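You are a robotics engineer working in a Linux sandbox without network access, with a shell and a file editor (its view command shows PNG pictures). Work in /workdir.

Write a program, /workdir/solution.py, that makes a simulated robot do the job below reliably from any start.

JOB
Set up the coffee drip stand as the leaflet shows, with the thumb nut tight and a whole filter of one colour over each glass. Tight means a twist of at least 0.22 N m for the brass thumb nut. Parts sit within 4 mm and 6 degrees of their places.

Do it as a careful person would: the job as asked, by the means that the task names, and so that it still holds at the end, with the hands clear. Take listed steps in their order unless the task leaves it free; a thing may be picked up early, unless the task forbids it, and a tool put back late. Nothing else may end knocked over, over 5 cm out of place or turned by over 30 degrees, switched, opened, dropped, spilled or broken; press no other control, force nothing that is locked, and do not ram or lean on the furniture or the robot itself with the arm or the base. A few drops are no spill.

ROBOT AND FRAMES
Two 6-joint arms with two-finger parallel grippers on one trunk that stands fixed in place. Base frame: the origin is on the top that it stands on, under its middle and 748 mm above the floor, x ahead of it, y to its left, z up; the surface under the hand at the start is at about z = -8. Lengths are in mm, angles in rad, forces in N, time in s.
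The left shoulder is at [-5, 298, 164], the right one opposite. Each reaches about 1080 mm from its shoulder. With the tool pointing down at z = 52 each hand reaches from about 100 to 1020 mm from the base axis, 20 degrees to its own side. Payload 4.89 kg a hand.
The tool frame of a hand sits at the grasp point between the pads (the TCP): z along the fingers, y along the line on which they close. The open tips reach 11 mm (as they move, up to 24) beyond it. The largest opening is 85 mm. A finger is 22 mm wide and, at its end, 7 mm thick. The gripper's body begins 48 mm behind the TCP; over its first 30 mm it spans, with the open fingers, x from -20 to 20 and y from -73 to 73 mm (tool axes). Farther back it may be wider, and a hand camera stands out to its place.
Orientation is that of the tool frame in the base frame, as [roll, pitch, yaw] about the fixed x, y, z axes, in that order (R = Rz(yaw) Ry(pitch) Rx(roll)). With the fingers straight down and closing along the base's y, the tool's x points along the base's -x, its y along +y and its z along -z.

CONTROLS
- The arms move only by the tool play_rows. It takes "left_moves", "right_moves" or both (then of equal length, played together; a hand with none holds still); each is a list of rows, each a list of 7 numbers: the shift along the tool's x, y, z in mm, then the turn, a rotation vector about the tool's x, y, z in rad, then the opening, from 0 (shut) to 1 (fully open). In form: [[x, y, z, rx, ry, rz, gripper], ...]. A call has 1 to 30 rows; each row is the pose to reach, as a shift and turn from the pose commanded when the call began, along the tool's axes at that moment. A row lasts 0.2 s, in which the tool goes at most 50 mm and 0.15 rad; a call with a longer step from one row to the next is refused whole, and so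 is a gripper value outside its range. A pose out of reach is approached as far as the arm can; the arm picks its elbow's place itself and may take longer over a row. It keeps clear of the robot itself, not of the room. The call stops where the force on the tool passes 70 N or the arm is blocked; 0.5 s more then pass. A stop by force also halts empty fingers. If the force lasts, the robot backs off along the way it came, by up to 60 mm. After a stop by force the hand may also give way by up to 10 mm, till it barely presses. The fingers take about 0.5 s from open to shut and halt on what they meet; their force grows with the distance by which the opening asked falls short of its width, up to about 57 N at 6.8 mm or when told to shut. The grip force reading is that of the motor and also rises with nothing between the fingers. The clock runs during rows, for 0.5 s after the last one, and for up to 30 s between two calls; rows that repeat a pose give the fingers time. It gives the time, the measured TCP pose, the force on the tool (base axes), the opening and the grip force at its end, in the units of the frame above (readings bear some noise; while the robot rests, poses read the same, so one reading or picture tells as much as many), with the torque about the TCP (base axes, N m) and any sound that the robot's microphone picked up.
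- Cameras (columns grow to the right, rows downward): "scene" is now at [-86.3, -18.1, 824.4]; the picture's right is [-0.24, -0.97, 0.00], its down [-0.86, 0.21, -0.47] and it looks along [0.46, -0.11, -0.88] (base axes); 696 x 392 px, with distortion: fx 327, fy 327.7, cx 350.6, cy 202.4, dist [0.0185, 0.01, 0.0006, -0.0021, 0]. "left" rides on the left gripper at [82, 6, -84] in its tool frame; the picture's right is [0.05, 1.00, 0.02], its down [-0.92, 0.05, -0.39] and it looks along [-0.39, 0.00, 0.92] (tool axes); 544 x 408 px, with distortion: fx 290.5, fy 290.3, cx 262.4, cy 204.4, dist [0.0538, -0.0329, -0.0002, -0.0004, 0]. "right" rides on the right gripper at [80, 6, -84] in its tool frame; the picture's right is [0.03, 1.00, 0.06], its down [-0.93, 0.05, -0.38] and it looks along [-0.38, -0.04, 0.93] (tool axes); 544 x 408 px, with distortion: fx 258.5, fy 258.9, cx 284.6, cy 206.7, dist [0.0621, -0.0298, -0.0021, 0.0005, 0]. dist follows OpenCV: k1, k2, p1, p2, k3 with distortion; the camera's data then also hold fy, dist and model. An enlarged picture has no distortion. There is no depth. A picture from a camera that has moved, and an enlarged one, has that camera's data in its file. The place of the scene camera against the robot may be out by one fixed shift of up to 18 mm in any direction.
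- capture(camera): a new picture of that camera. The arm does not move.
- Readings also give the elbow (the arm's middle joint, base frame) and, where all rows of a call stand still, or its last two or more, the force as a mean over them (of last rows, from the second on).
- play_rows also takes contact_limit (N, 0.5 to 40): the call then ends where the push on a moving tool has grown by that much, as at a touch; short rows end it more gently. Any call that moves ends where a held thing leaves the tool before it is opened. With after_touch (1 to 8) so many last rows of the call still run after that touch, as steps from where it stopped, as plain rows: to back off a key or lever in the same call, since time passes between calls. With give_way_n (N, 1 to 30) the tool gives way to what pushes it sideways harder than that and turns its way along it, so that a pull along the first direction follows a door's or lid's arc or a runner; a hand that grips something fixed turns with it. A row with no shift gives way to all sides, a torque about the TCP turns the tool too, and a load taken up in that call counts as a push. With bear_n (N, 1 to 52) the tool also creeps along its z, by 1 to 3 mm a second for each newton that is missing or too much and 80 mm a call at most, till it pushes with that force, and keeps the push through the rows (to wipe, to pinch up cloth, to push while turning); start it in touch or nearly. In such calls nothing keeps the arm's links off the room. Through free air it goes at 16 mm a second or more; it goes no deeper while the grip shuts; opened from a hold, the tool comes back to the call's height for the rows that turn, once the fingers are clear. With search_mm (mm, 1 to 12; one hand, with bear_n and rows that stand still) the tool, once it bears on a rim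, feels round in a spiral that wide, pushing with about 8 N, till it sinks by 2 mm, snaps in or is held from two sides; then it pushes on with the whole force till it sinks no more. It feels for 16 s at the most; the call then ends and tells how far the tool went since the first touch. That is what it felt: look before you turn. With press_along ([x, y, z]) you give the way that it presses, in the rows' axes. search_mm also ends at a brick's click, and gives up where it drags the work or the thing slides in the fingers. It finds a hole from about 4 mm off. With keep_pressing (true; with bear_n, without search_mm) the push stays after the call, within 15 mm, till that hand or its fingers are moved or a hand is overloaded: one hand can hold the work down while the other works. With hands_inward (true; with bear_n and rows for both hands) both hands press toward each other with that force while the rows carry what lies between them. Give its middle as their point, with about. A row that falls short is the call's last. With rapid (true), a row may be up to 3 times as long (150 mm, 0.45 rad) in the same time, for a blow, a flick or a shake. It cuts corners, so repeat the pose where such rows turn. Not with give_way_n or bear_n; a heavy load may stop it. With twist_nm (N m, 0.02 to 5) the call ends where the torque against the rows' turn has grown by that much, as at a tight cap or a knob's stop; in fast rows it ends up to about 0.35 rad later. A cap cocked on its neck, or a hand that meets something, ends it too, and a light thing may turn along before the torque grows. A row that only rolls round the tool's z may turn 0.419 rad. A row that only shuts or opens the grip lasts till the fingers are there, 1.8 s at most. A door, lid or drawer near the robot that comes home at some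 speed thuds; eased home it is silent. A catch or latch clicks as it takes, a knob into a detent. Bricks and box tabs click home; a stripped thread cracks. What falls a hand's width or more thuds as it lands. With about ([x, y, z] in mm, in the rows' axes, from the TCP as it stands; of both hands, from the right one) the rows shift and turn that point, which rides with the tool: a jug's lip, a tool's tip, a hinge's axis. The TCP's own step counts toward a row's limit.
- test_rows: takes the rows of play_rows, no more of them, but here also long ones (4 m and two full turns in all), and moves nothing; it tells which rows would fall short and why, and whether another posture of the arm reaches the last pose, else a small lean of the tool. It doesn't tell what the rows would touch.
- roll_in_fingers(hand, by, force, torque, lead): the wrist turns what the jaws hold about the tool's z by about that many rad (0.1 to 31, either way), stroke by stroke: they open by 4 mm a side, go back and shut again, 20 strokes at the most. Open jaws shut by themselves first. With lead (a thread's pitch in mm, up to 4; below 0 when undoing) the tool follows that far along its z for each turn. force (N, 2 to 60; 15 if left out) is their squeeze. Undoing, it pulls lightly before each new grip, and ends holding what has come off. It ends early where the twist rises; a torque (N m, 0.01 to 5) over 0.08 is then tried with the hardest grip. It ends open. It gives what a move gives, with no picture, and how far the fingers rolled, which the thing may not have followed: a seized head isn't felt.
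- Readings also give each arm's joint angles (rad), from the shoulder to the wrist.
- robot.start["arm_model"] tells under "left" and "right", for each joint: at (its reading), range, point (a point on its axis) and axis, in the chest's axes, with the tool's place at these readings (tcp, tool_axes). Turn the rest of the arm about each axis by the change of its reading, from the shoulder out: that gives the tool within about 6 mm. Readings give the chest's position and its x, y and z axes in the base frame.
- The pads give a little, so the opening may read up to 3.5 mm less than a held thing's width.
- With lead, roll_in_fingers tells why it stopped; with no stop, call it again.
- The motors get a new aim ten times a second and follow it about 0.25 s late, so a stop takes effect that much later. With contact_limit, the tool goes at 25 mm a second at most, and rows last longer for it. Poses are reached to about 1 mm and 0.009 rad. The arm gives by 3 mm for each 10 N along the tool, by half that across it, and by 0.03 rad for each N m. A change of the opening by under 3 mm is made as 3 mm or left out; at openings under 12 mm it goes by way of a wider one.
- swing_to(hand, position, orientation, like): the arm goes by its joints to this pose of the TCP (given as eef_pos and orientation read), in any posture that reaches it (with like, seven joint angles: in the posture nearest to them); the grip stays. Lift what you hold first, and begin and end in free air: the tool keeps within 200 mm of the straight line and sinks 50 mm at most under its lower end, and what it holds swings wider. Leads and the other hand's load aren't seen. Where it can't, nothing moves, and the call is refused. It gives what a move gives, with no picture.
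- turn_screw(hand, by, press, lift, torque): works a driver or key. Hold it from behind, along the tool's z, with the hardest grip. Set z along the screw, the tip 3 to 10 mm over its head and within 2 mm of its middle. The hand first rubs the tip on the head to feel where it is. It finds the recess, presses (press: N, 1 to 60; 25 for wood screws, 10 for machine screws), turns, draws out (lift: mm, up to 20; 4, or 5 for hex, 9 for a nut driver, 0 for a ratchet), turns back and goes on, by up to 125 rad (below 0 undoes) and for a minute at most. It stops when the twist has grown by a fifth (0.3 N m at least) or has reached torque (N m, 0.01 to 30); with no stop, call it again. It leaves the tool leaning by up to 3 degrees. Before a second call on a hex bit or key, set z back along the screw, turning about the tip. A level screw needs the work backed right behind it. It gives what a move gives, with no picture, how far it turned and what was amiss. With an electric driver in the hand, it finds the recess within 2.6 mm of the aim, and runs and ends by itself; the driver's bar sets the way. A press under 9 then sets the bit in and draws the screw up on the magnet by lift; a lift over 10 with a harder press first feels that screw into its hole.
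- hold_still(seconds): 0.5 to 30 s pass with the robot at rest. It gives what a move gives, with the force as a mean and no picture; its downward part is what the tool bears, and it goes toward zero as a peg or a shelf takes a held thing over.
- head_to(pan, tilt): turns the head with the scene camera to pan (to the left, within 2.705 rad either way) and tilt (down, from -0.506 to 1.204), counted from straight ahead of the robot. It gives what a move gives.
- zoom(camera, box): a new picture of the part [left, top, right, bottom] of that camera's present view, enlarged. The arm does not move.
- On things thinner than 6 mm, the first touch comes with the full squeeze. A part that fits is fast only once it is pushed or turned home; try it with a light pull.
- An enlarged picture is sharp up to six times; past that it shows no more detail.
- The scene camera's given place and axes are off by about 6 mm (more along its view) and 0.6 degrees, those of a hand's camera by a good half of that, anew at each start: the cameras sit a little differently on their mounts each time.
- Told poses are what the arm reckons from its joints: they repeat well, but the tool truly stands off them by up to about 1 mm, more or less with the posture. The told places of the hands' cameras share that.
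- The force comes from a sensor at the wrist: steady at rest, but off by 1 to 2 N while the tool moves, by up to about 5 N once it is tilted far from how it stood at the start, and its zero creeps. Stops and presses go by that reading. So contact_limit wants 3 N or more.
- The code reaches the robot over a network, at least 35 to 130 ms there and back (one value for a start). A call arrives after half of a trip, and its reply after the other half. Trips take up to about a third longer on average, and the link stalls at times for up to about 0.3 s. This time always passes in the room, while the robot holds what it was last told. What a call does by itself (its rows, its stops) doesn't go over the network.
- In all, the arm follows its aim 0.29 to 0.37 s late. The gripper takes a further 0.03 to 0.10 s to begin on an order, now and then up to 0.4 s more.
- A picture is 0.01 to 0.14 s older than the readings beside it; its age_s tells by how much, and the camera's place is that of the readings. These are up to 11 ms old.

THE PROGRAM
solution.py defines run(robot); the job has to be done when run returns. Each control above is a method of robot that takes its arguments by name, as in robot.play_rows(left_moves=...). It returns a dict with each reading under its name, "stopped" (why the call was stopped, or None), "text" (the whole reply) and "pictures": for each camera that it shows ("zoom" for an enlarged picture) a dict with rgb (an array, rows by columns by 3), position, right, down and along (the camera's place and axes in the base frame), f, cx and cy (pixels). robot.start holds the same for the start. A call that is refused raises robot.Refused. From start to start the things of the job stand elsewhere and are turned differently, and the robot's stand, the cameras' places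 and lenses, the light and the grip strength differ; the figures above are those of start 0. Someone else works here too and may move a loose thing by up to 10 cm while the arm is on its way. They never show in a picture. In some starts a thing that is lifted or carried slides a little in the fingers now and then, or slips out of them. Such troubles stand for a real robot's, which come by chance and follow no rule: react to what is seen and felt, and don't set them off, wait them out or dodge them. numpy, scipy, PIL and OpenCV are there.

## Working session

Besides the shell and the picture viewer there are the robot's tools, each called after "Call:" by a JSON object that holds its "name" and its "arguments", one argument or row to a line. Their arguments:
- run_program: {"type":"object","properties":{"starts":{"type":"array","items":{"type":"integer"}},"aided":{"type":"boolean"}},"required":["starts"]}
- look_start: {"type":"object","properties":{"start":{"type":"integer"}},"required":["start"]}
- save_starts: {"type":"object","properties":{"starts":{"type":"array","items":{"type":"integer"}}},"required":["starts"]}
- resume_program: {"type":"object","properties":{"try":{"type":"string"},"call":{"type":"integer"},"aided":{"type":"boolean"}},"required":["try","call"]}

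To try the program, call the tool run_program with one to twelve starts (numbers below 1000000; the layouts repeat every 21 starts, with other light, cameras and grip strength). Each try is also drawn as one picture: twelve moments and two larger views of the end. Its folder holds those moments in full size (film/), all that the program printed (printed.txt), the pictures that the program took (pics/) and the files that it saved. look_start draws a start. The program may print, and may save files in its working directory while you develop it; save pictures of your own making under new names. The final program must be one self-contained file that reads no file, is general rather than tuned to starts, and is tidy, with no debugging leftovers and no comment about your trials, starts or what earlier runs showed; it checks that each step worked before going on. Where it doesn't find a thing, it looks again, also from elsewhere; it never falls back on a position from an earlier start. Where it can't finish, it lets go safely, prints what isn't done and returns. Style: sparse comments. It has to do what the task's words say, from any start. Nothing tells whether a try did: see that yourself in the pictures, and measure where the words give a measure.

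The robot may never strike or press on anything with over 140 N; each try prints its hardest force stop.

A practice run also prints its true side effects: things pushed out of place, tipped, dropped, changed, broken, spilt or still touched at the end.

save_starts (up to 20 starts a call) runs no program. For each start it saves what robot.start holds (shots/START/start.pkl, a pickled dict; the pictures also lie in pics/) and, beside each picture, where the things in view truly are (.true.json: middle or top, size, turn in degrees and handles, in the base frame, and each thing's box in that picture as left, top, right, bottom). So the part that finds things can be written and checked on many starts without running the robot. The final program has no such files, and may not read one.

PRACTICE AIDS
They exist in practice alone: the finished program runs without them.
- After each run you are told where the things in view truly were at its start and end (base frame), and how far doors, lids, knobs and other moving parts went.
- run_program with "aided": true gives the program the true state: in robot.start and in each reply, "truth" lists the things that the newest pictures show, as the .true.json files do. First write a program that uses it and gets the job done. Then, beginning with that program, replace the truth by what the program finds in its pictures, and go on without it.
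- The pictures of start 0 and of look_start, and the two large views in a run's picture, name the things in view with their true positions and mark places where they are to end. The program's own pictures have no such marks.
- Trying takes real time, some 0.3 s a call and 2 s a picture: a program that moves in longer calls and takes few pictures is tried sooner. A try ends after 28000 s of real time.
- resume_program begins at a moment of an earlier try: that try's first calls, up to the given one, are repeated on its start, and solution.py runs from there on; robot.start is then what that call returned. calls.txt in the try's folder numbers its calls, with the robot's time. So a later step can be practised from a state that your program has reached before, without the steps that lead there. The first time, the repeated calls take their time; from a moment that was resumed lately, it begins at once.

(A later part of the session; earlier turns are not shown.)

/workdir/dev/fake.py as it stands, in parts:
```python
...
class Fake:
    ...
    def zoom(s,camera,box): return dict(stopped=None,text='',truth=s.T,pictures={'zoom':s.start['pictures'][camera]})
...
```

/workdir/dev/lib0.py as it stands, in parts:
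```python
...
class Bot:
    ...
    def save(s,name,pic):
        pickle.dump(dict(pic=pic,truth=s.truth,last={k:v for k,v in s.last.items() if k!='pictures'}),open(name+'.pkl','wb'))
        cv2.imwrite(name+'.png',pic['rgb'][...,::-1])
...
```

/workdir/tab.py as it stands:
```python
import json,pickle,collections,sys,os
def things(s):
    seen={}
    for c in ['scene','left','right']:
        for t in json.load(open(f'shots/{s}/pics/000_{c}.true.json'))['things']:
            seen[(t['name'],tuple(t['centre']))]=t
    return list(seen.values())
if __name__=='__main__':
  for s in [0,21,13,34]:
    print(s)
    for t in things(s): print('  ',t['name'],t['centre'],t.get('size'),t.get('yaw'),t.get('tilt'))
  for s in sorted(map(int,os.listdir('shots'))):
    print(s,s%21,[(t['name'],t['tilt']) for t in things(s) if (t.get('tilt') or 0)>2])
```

View /tmp/ends039.png

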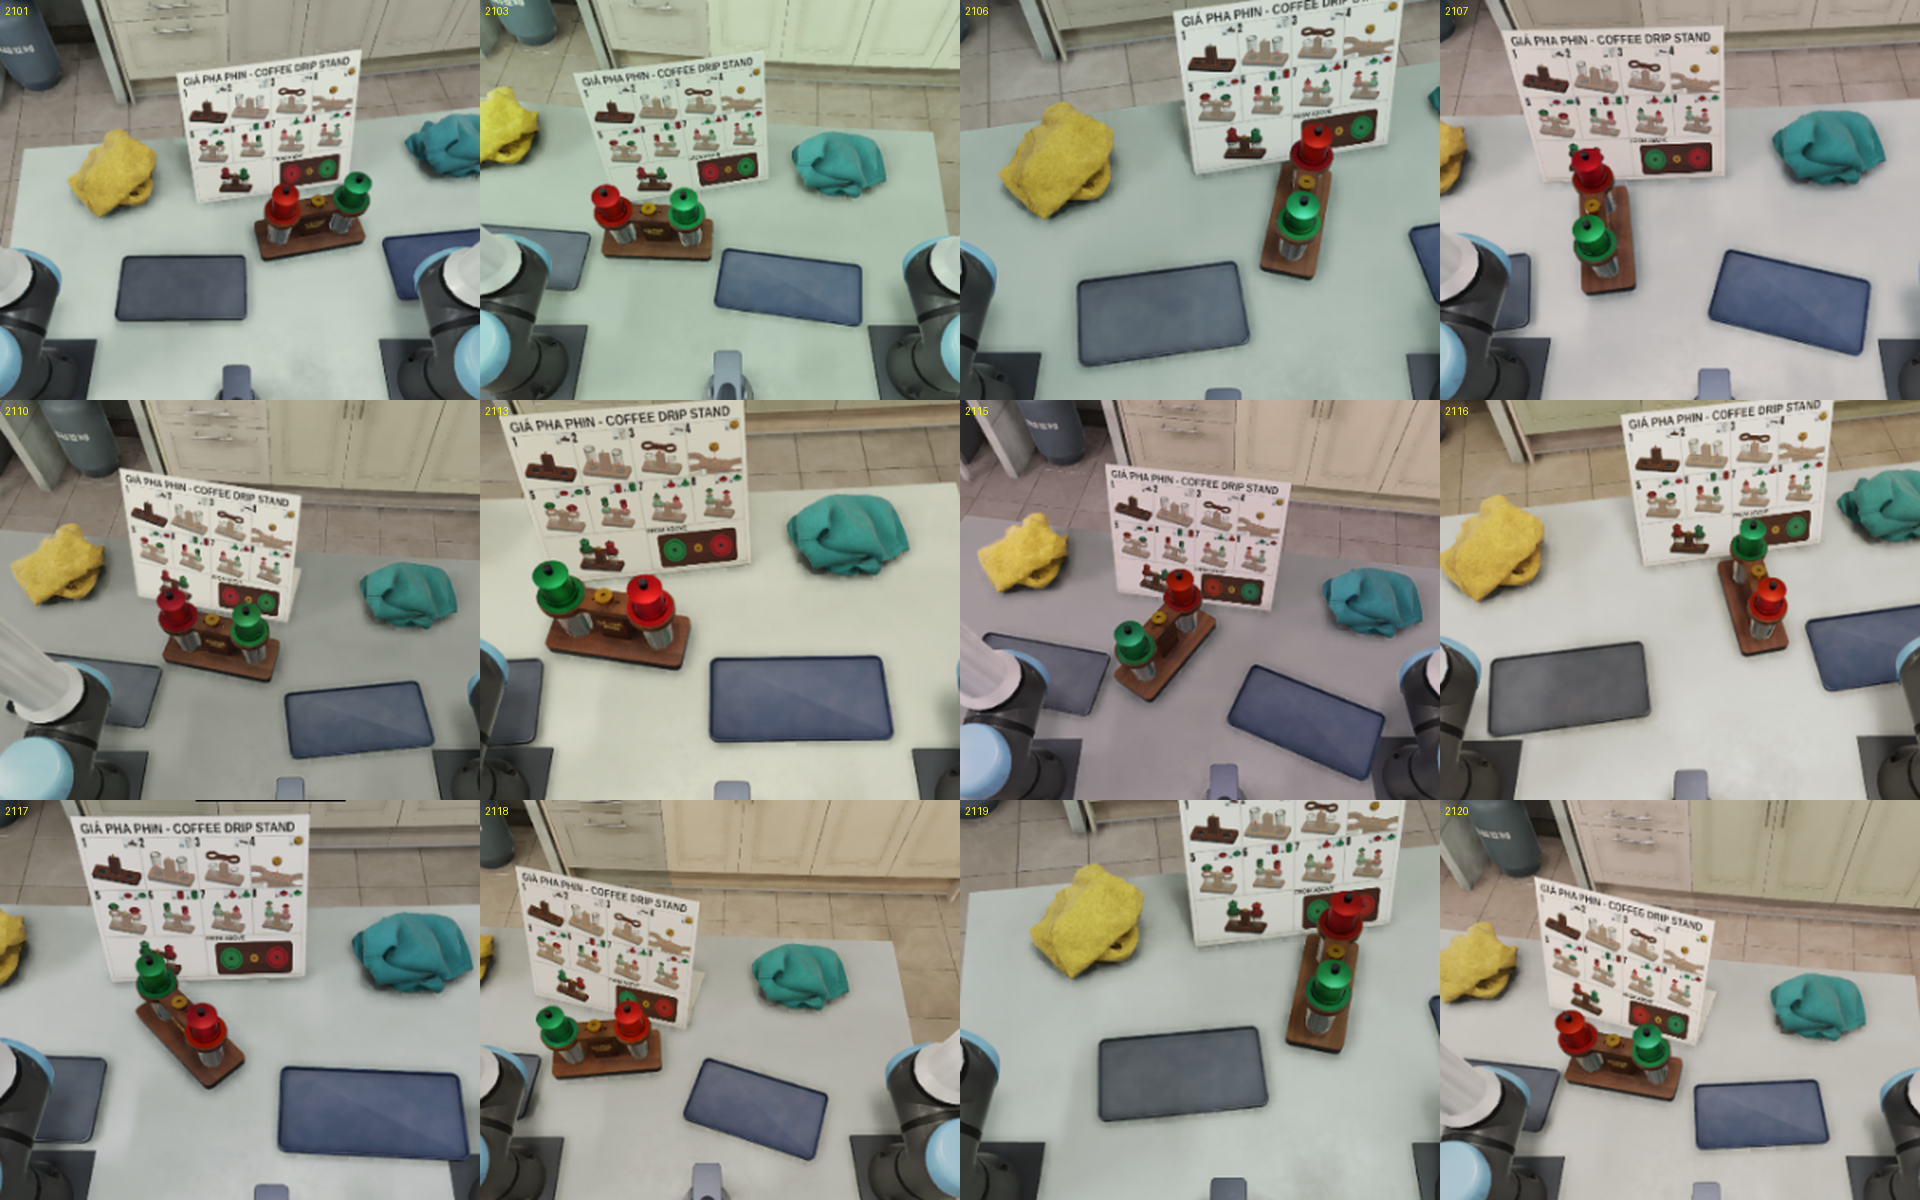

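```bash
cd /workdir && grep -n "def lettering" -A18 solution.py; grep -n "def calibrate_arms" -A32 solution.py; sed -n 1,110p runs/039_start2115/calls.txt | tr '\n' ';' | cut -c1-2600; python - <<'E'
from PIL import Image, ImageDraw
import glob,os
for s in (2115,):
    fs=[f for f in sorted(glob.glob(f'runs/039_start{s}/pics/*zoom.png')) if 40<=int(os.path.basename(f)[:3])<=125]
    print(len(fs))
    W=Image.new('RGB',(6*320,((len(fs)+5)//6)*240))
    for i,f in enumerate(fs):
        im=Image.open(f).convert('RGB').resize((320,240)); ImageDraw.Draw(im).text((4,4),os.path.basename(f),fill='yellow')
        W.paste(im,((i%6)*320,(i//6)*240))
    W.save(f'/tmp/cal{s}.png')
E
```

```text
1111:    def lettering(self, pose, views):
1112-        """How golden the front of the post looks, if the base has that pose."""
1113-        points = apply(pose, self.base.scale * LABEL)
1114-        facing = [view for view in views if unit(points[0] - view.eye) @ pose[:3, 1] > 0.15]
1115-        return max((view.tint("brass", points).mean() for view in facing if view.shows(points).all()), default=-0.7)
1116-
1117-    def seek(self, part, views, spots):
1118-        """The best sighting of a loose part about the spots: standing or toppled, on the table or on the base."""
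1119-        spots, others = spots * (1, 1, 0) + (self.table + 3) * UP, self.things(part) + part.false_leads
1120-        raised = spots[self.base.distance(spots) < 100] + 20 * UP
1121-        found = Sighting(0.0, part)
1122-        for places, tilt in product((spots, raised), sorted({0, TOPPLED.get(part.kind, 0)})):
1123-            found = likeliest(found, search(part, views, places, part.resting(tilt), LOOSE, others))
1124-            if found.score > SURE or views is self.scene_views:
1125-                break
1126-        return found
1127-
1128-    def find_parts(self):
1129-        calibrated = [arm.camera for arm in self.arms if arm.calibrated]
1100:    def calibrate_arms(self):
1101-        """Calibrates the arms that need it and can get to the stand. Returns their pictures."""
1102-        views = []
1103-        for arm in self.arms:
1104-            if not arm.calibrated:
1105-                with suppress(NoWay):
1106-                    views += self.calibrate(arm)
1107-        if not any(arm.calibrated for arm in self.arms):
1108-            raise Trouble("neither arm can get to the stand")
1109-        return views
1110-
1111-    def lettering(self, pose, views):
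1112-        """How golden the front of the post looks, if the base has that pose."""
1113-        points = apply(pose, self.base.scale * LABEL)
1114-        facing = [view for view in views if unit(points[0] - view.eye) @ pose[:3, 1] > 0.15]
1115-        return max((view.tint("brass", points).mean() for view in facing if view.shows(points).all()), default=-0.7)
1116-
1117-    def seek(self, part, views, spots):
1118-        """The best sighting of a loose part about the spots: standing or toppled, on the table or on the base."""
1119-        spots, others = spots * (1, 1, 0) + (self.table + 3) * UP, self.things(part) + part.false_leads
1120-        raised = spots[self.base.distance(spots) < 100] + 20 * UP
1121-        found = Sighting(0.0, part)
1122-        for places, tilt in product((spots, raised), sorted({0, TOPPLED.get(part.kind, 0)})):
1123-            found = likeliest(found, search(part, views, places, part.resting(tilt), LOOSE, others))
1124-            if found.score > SURE or views is self.scene_views:
1125-                break
1126-        return found
1127-
1128-    def find_parts(self):
1129-        calibrated = [arm.camera for arm in self.arms if arm.calibrated]
1130-        views = [view for view in self.hand_views if view.camera in calibrated]
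1131-        for part in sorted(self.parts, key=lambda part: (part.colour == "clear", -part.radius)):
1132-            if not part.seated:
1 1.1 s head_to;2 1.2 s capture;3 1.2 s zoom;4 1.3 s zoom;5 1.4 s zoom;6 3.3 s play_rows;7 4.4 s play_rows;8 4.5 s test_rows;9 8.9 s play_rows;10 9.0 s test_rows;11 11.7 s play_rows;12 11.8 s zoom;13 11.8 s zoom;14 11.9 s test_rows;15 14.3 s play_rows;16 14.3 s zoom;17 14.4 s zoom;18 14.5 s test_rows;19 17.4 s play_rows;20 17.5 s zoom;21 17.6 s zoom;22 18.1 s test_rows;23 20.9 s play_rows;24 21.0 s test_rows;25 27.7 s play_rows;26 27.8 s zoom;27 27.8 s zoom;28 27.9 s test_rows;29 33.2 s play_rows;30 33.2 s zoom;31 33.3 s zoom;32 33.4 s test_rows;33 36.1 s play_rows;34 36.2 s zoom;35 36.3 s zoom;36 36.3 s test_rows;37 39.2 s play_rows;38 39.3 s zoom;39 39.3 s zoom;40 39.4 s zoom;41 39.5 s zoom;42 39.5 s zoom;43 39.6 s zoom;44 69.6 s test_rows;45 70.8 s play_rows;46 70.9 s test_rows;47 76.2 s play_rows;48 78.9 s play_rows;49 79.0 s zoom;50 79.1 s test_rows;51 82.6 s play_rows;52 82.7 s zoom;53 82.8 s test_rows;54 85.9 s play_rows;55 85.9 s zoom;56 86.0 s test_rows;57 88.2 s play_rows;58 88.2 s zoom;59 88.3 s test_rows;60 90.6 s play_rows;61 90.7 s zoom;62 90.8 s test_rows;63 94.1 s play_rows;64 94.2 s zoom;65 94.9 s test_rows;66 101.0 s play_rows;67 101.1 s test_rows;68 106.0 s play_rows;69 106.0 s zoom;70 106.2 s test_rows;71 109.3 s play_rows;72 109.3 s zoom;73 109.4 s test_rows;74 112.0 s play_rows;75 112.0 s zoom;76 112.1 s test_rows;77 115.6 s play_rows;78 115.7 s zoom;79 115.8 s test_rows;80 118.1 s play_rows;81 118.2 s zoom;82 118.2 s test_rows;83 121.4 s play_rows;84 121.4 s zoom;85 151.5 s test_rows;86 154.8 s play_rows;87 154.9 s zoom;88 155.4 s test_rows;89 157.0 s play_rows;90 157.0 s zoom;91 160.7 s play_rows;92 160.8 s zoom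;93 162.2 s play_rows;94 163.2 s play_rows;95 165.5 s play_rows;96 165.8 s test_rows;97 170.4 s play_rows;98 170.5 s zoom;99 170.6 s zoom;100 171.2 s test_rows;101 174.3 s play_rows;102 174.4 s zoom;103 177.7 s play_rows;104 179.3 s play_rows;105 180.7 s play_rows;106 180.8 s test_rows;107 182.9 s play_rows;108 183.0 s zoom;109 183.2 s test_rows;110 186.4 s play_rows;
25
```

View /tmp/cal2115.png

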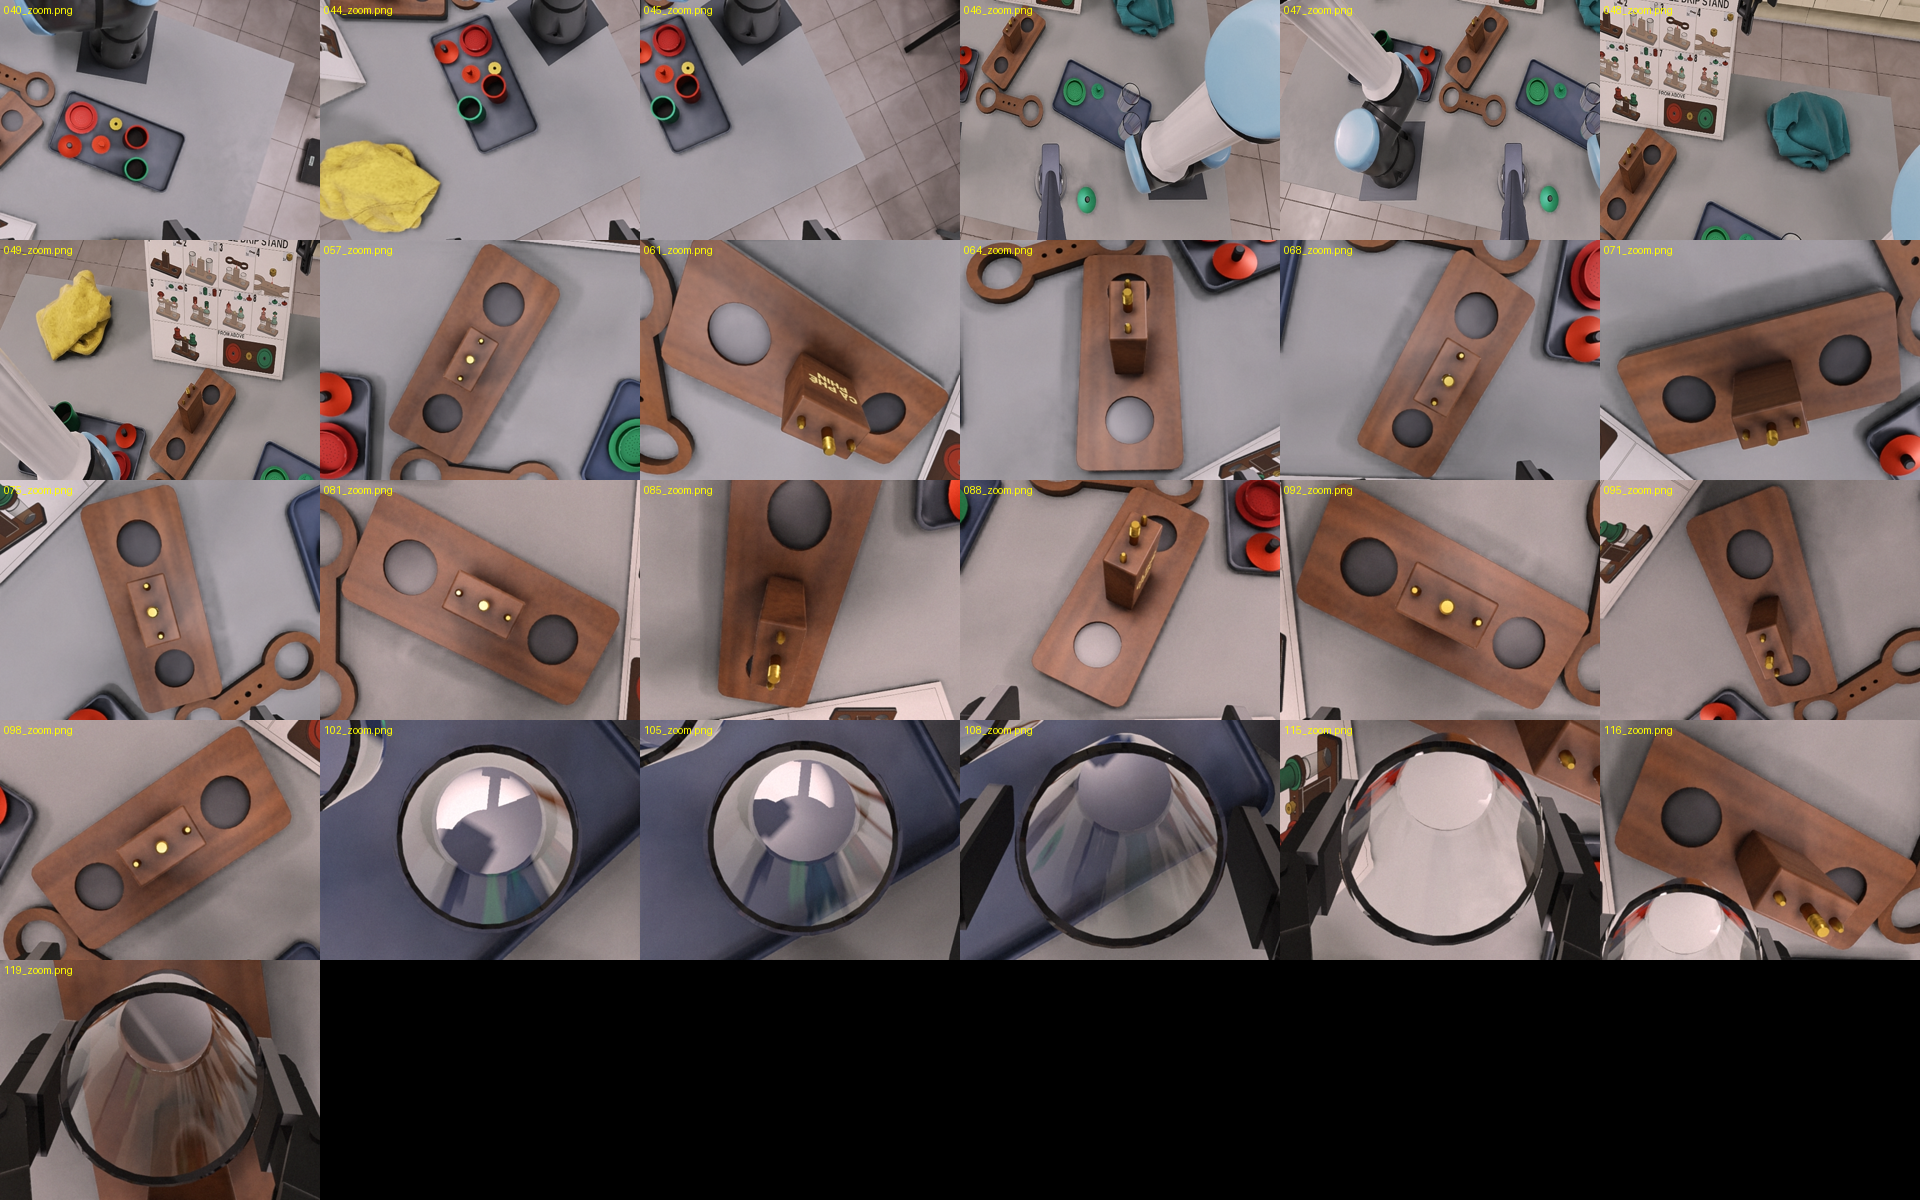

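Call:
{"name": "look_start", "arguments": {
  "start": 2115
}}

```text
t: 0.0
left_eef_pos: [465.0, 454.9, 360.7]
left_orientation: [3.14, 0.0, -3.142]
left_force: [0.0, 0.0, 0.0]
left_wrist_torque: [0.0, 0.0, 0.0]
left_finger_gap: 85.3
left_finger_force: 0.0
left_joint angles: [-0.422, -0.255, 0.0, 1.756, 1.503, 1.573, -0.421]
left_elbow: [-34.9, 369.9, 574.9]
right_eef_pos: [386.3, 40.1, 352.5]
right_orientation: [-3.141, 0.0, -3.141]
right_force: [0.0, 0.0, 0.0]
right_wrist_torque: [0.0, 0.0, 0.0]
right_finger_gap: 85.3
right_finger_force: 0.1
right_joint angles: [0.714, 0.133, 0.0, 1.415, 1.546, 1.571, 0.714]
right_elbow: [98.0, -378.2, 584.9]
chest position: [0.2, -0.0, 164.0]
chest axes: [[1.0, 0.0, 0.0], [0.0, 1.0, 0.0], [0.0, 0.0, 1.0]]
head pan, tilt: [0.066, 1.175]
pictures: runs/040_start2115/pics/000_scene.png, runs/040_start2115/pics/000_right.png, runs/040_start2115/pics/000_left.png
```

View /workdir/runs/040_start2115/pics/000_scene.png

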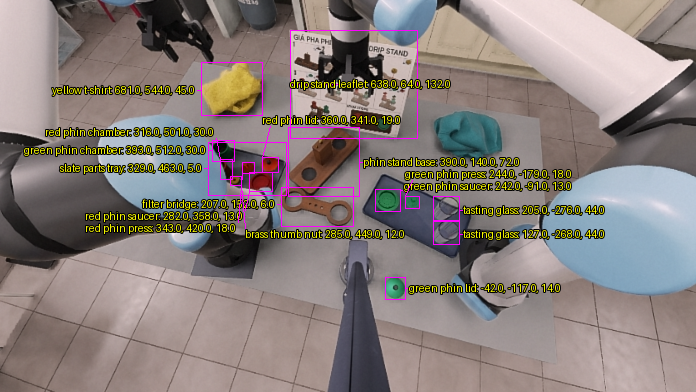

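```bash
cd /workdir && cat dev/tab.py | head -30; python - <<'E'
import json,glob
for s in (2101,2103,2106,2107,2110,2113,2115,2116,2117,2118,2119,2120):
    L=s%21
    out=[]
    for t in (L,L+21):
        for f in glob.glob(f'shots/{t}/**/*scene*.true.json',recursive=True):
            d=json.load(open(f))
            items=d if isinstance(d,list) else d.get('things',d)
            for it in (items if isinstance(items,list) else [dict(v,name=k) for k,v in items.items() if isinstance(v,dict)]):
                if 'base' in str(it.get('name','')):
                    out.append({k:v for k,v in it.items() if 'turn' in k or 'middle' in k})
    print(s,L,out)
E
python - <<'E'
from PIL import Image, ImageDraw
import glob,os
rows=[]
for s in (2106,2107,2116,2117,2119):
    fs=[f for f in sorted(glob.glob(f'/workdir/runs/039_start{s}/pics/*zoom.png')) if 52<=int(os.path.basename(f)[:3])<=104][:12]
    rows.append((s,fs))
W=Image.new('RGB',(6*280,10*200))
for r,(s,fs) in enumerate(rows):
    for i,f in enumerate(fs):
        im=Image.open(f).convert('RGB').resize((280,200)); ImageDraw.Draw(im).text((4,4),f"{s} "+os.path.basename(f),fill='yellow')
        W.paste(im,((i%6)*280,(2*r+i//6)*200))
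W.save('/tmp/calrest.png')
E
```

```text
2101 1 [{}, {}]
2103 3 [{}, {}]
2106 6 [{}, {}]
2107 7 [{}, {}]
2110 10 [{}, {}]
2113 13 [{}, {}]
2115 15 [{}, {}]
2116 16 [{}, {}]
2117 17 [{}, {}]
2118 18 [{}, {}]
2119 19 [{}]
2120 20 [{}]cat: dev/tab.py: No such file or directory
```

View /tmp/calrest.png

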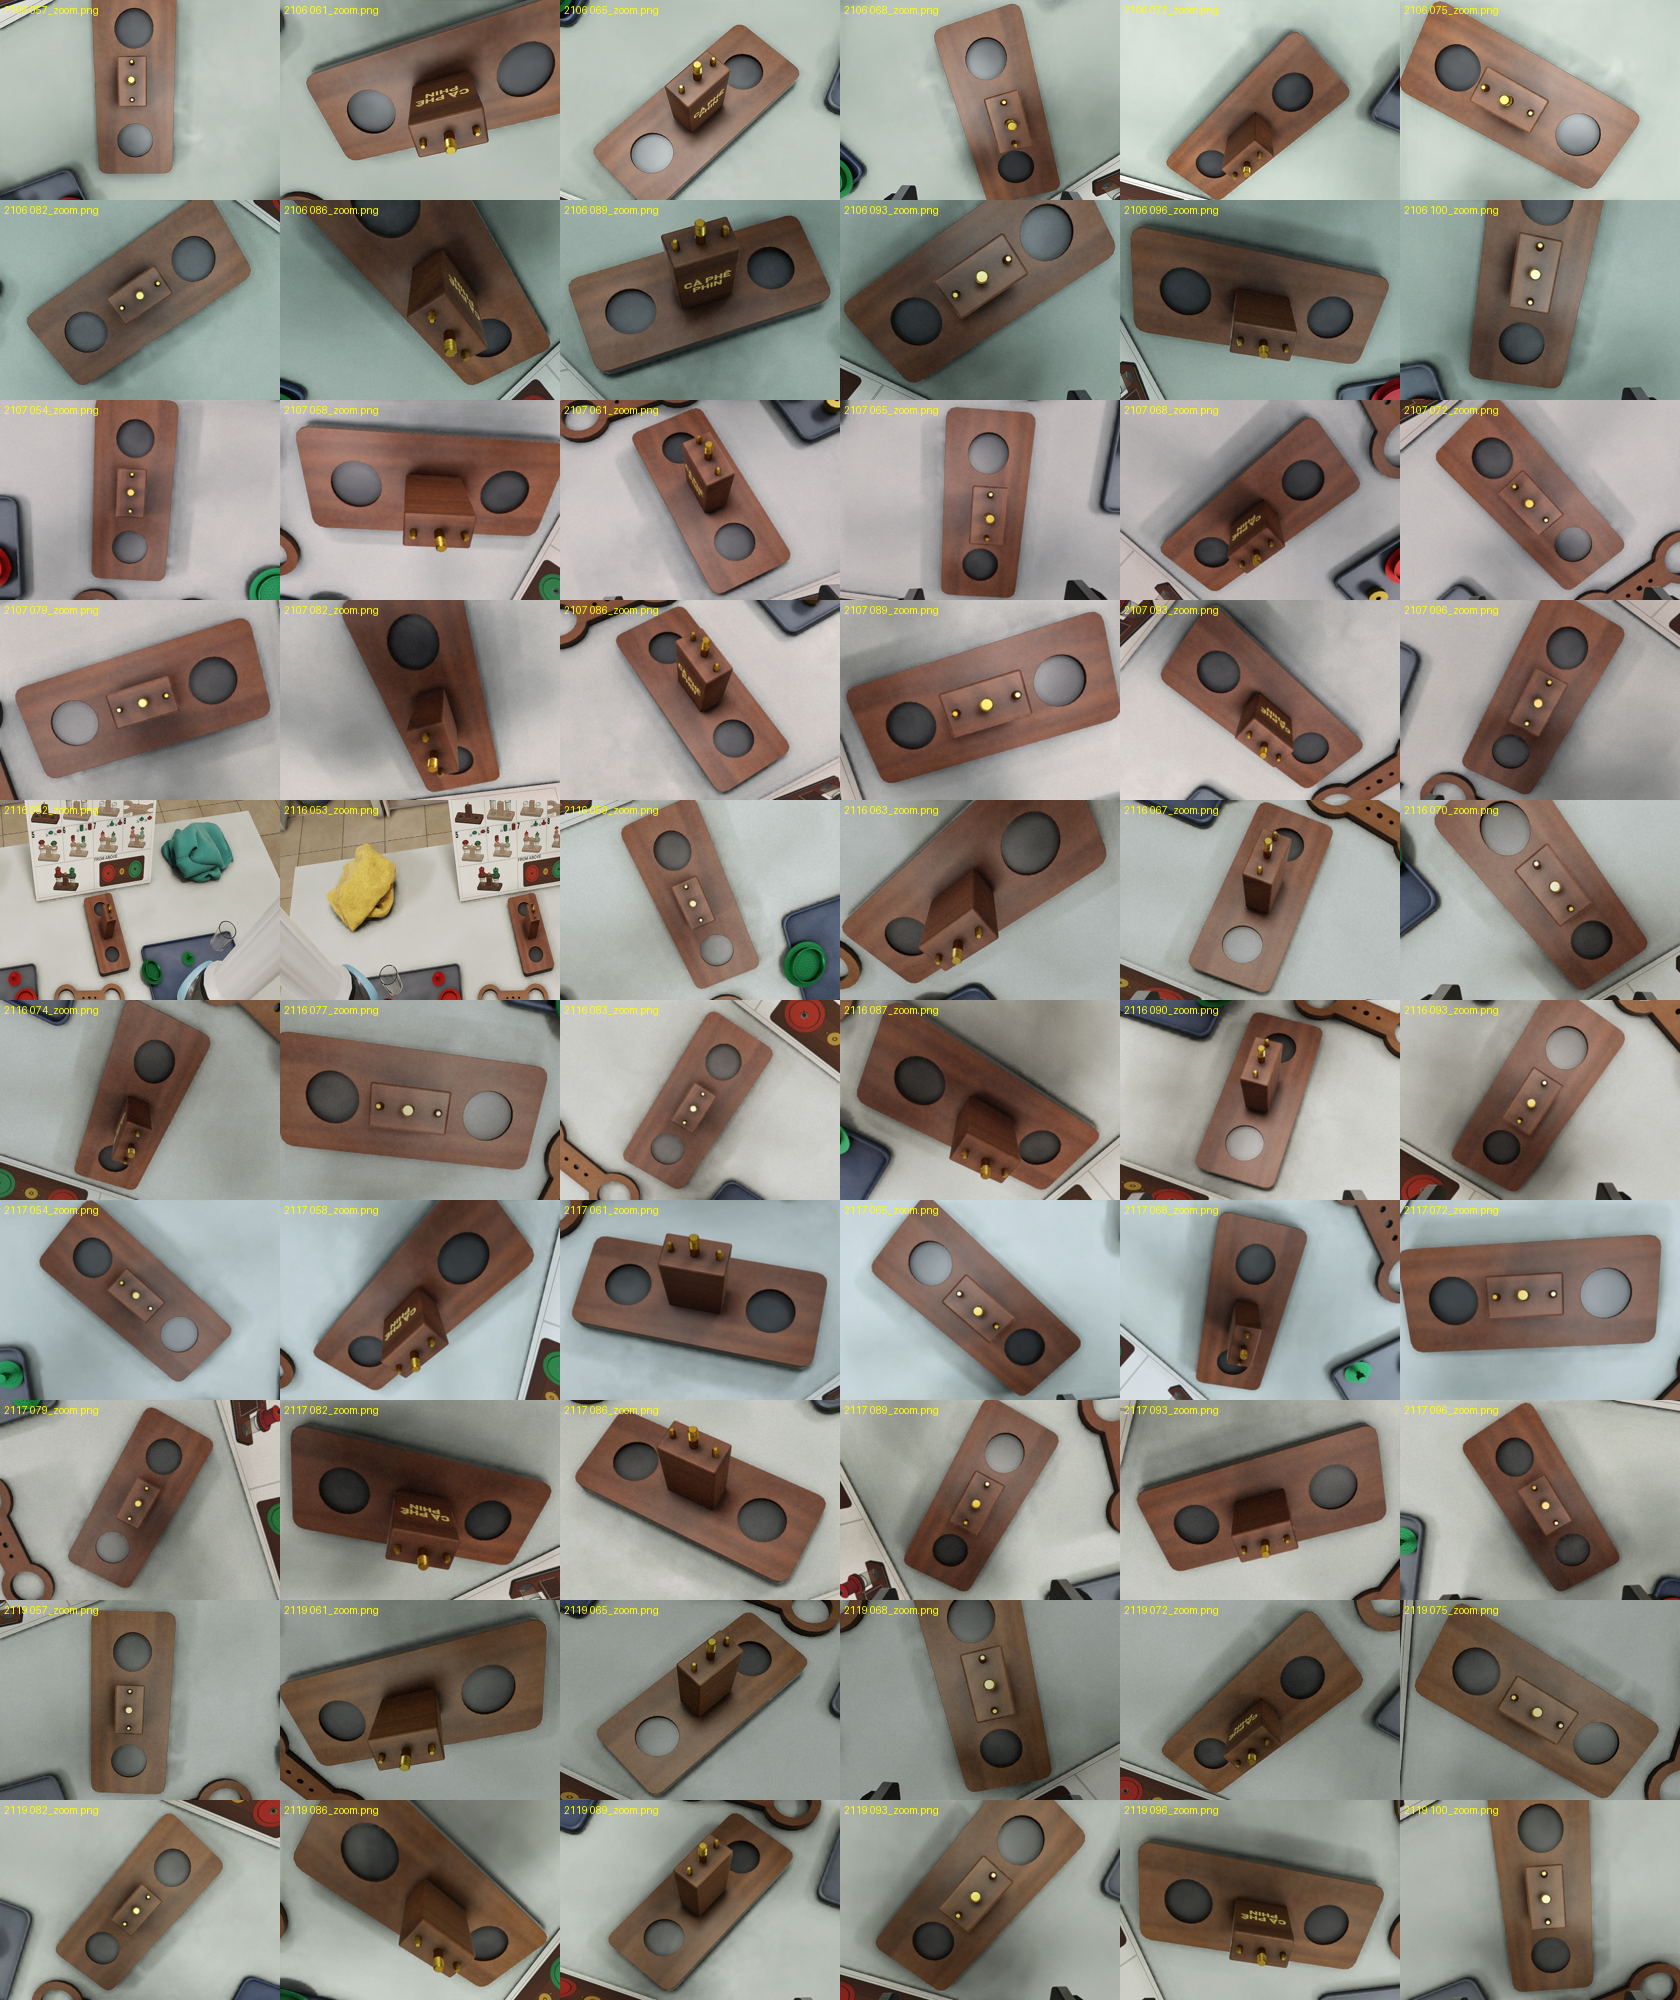

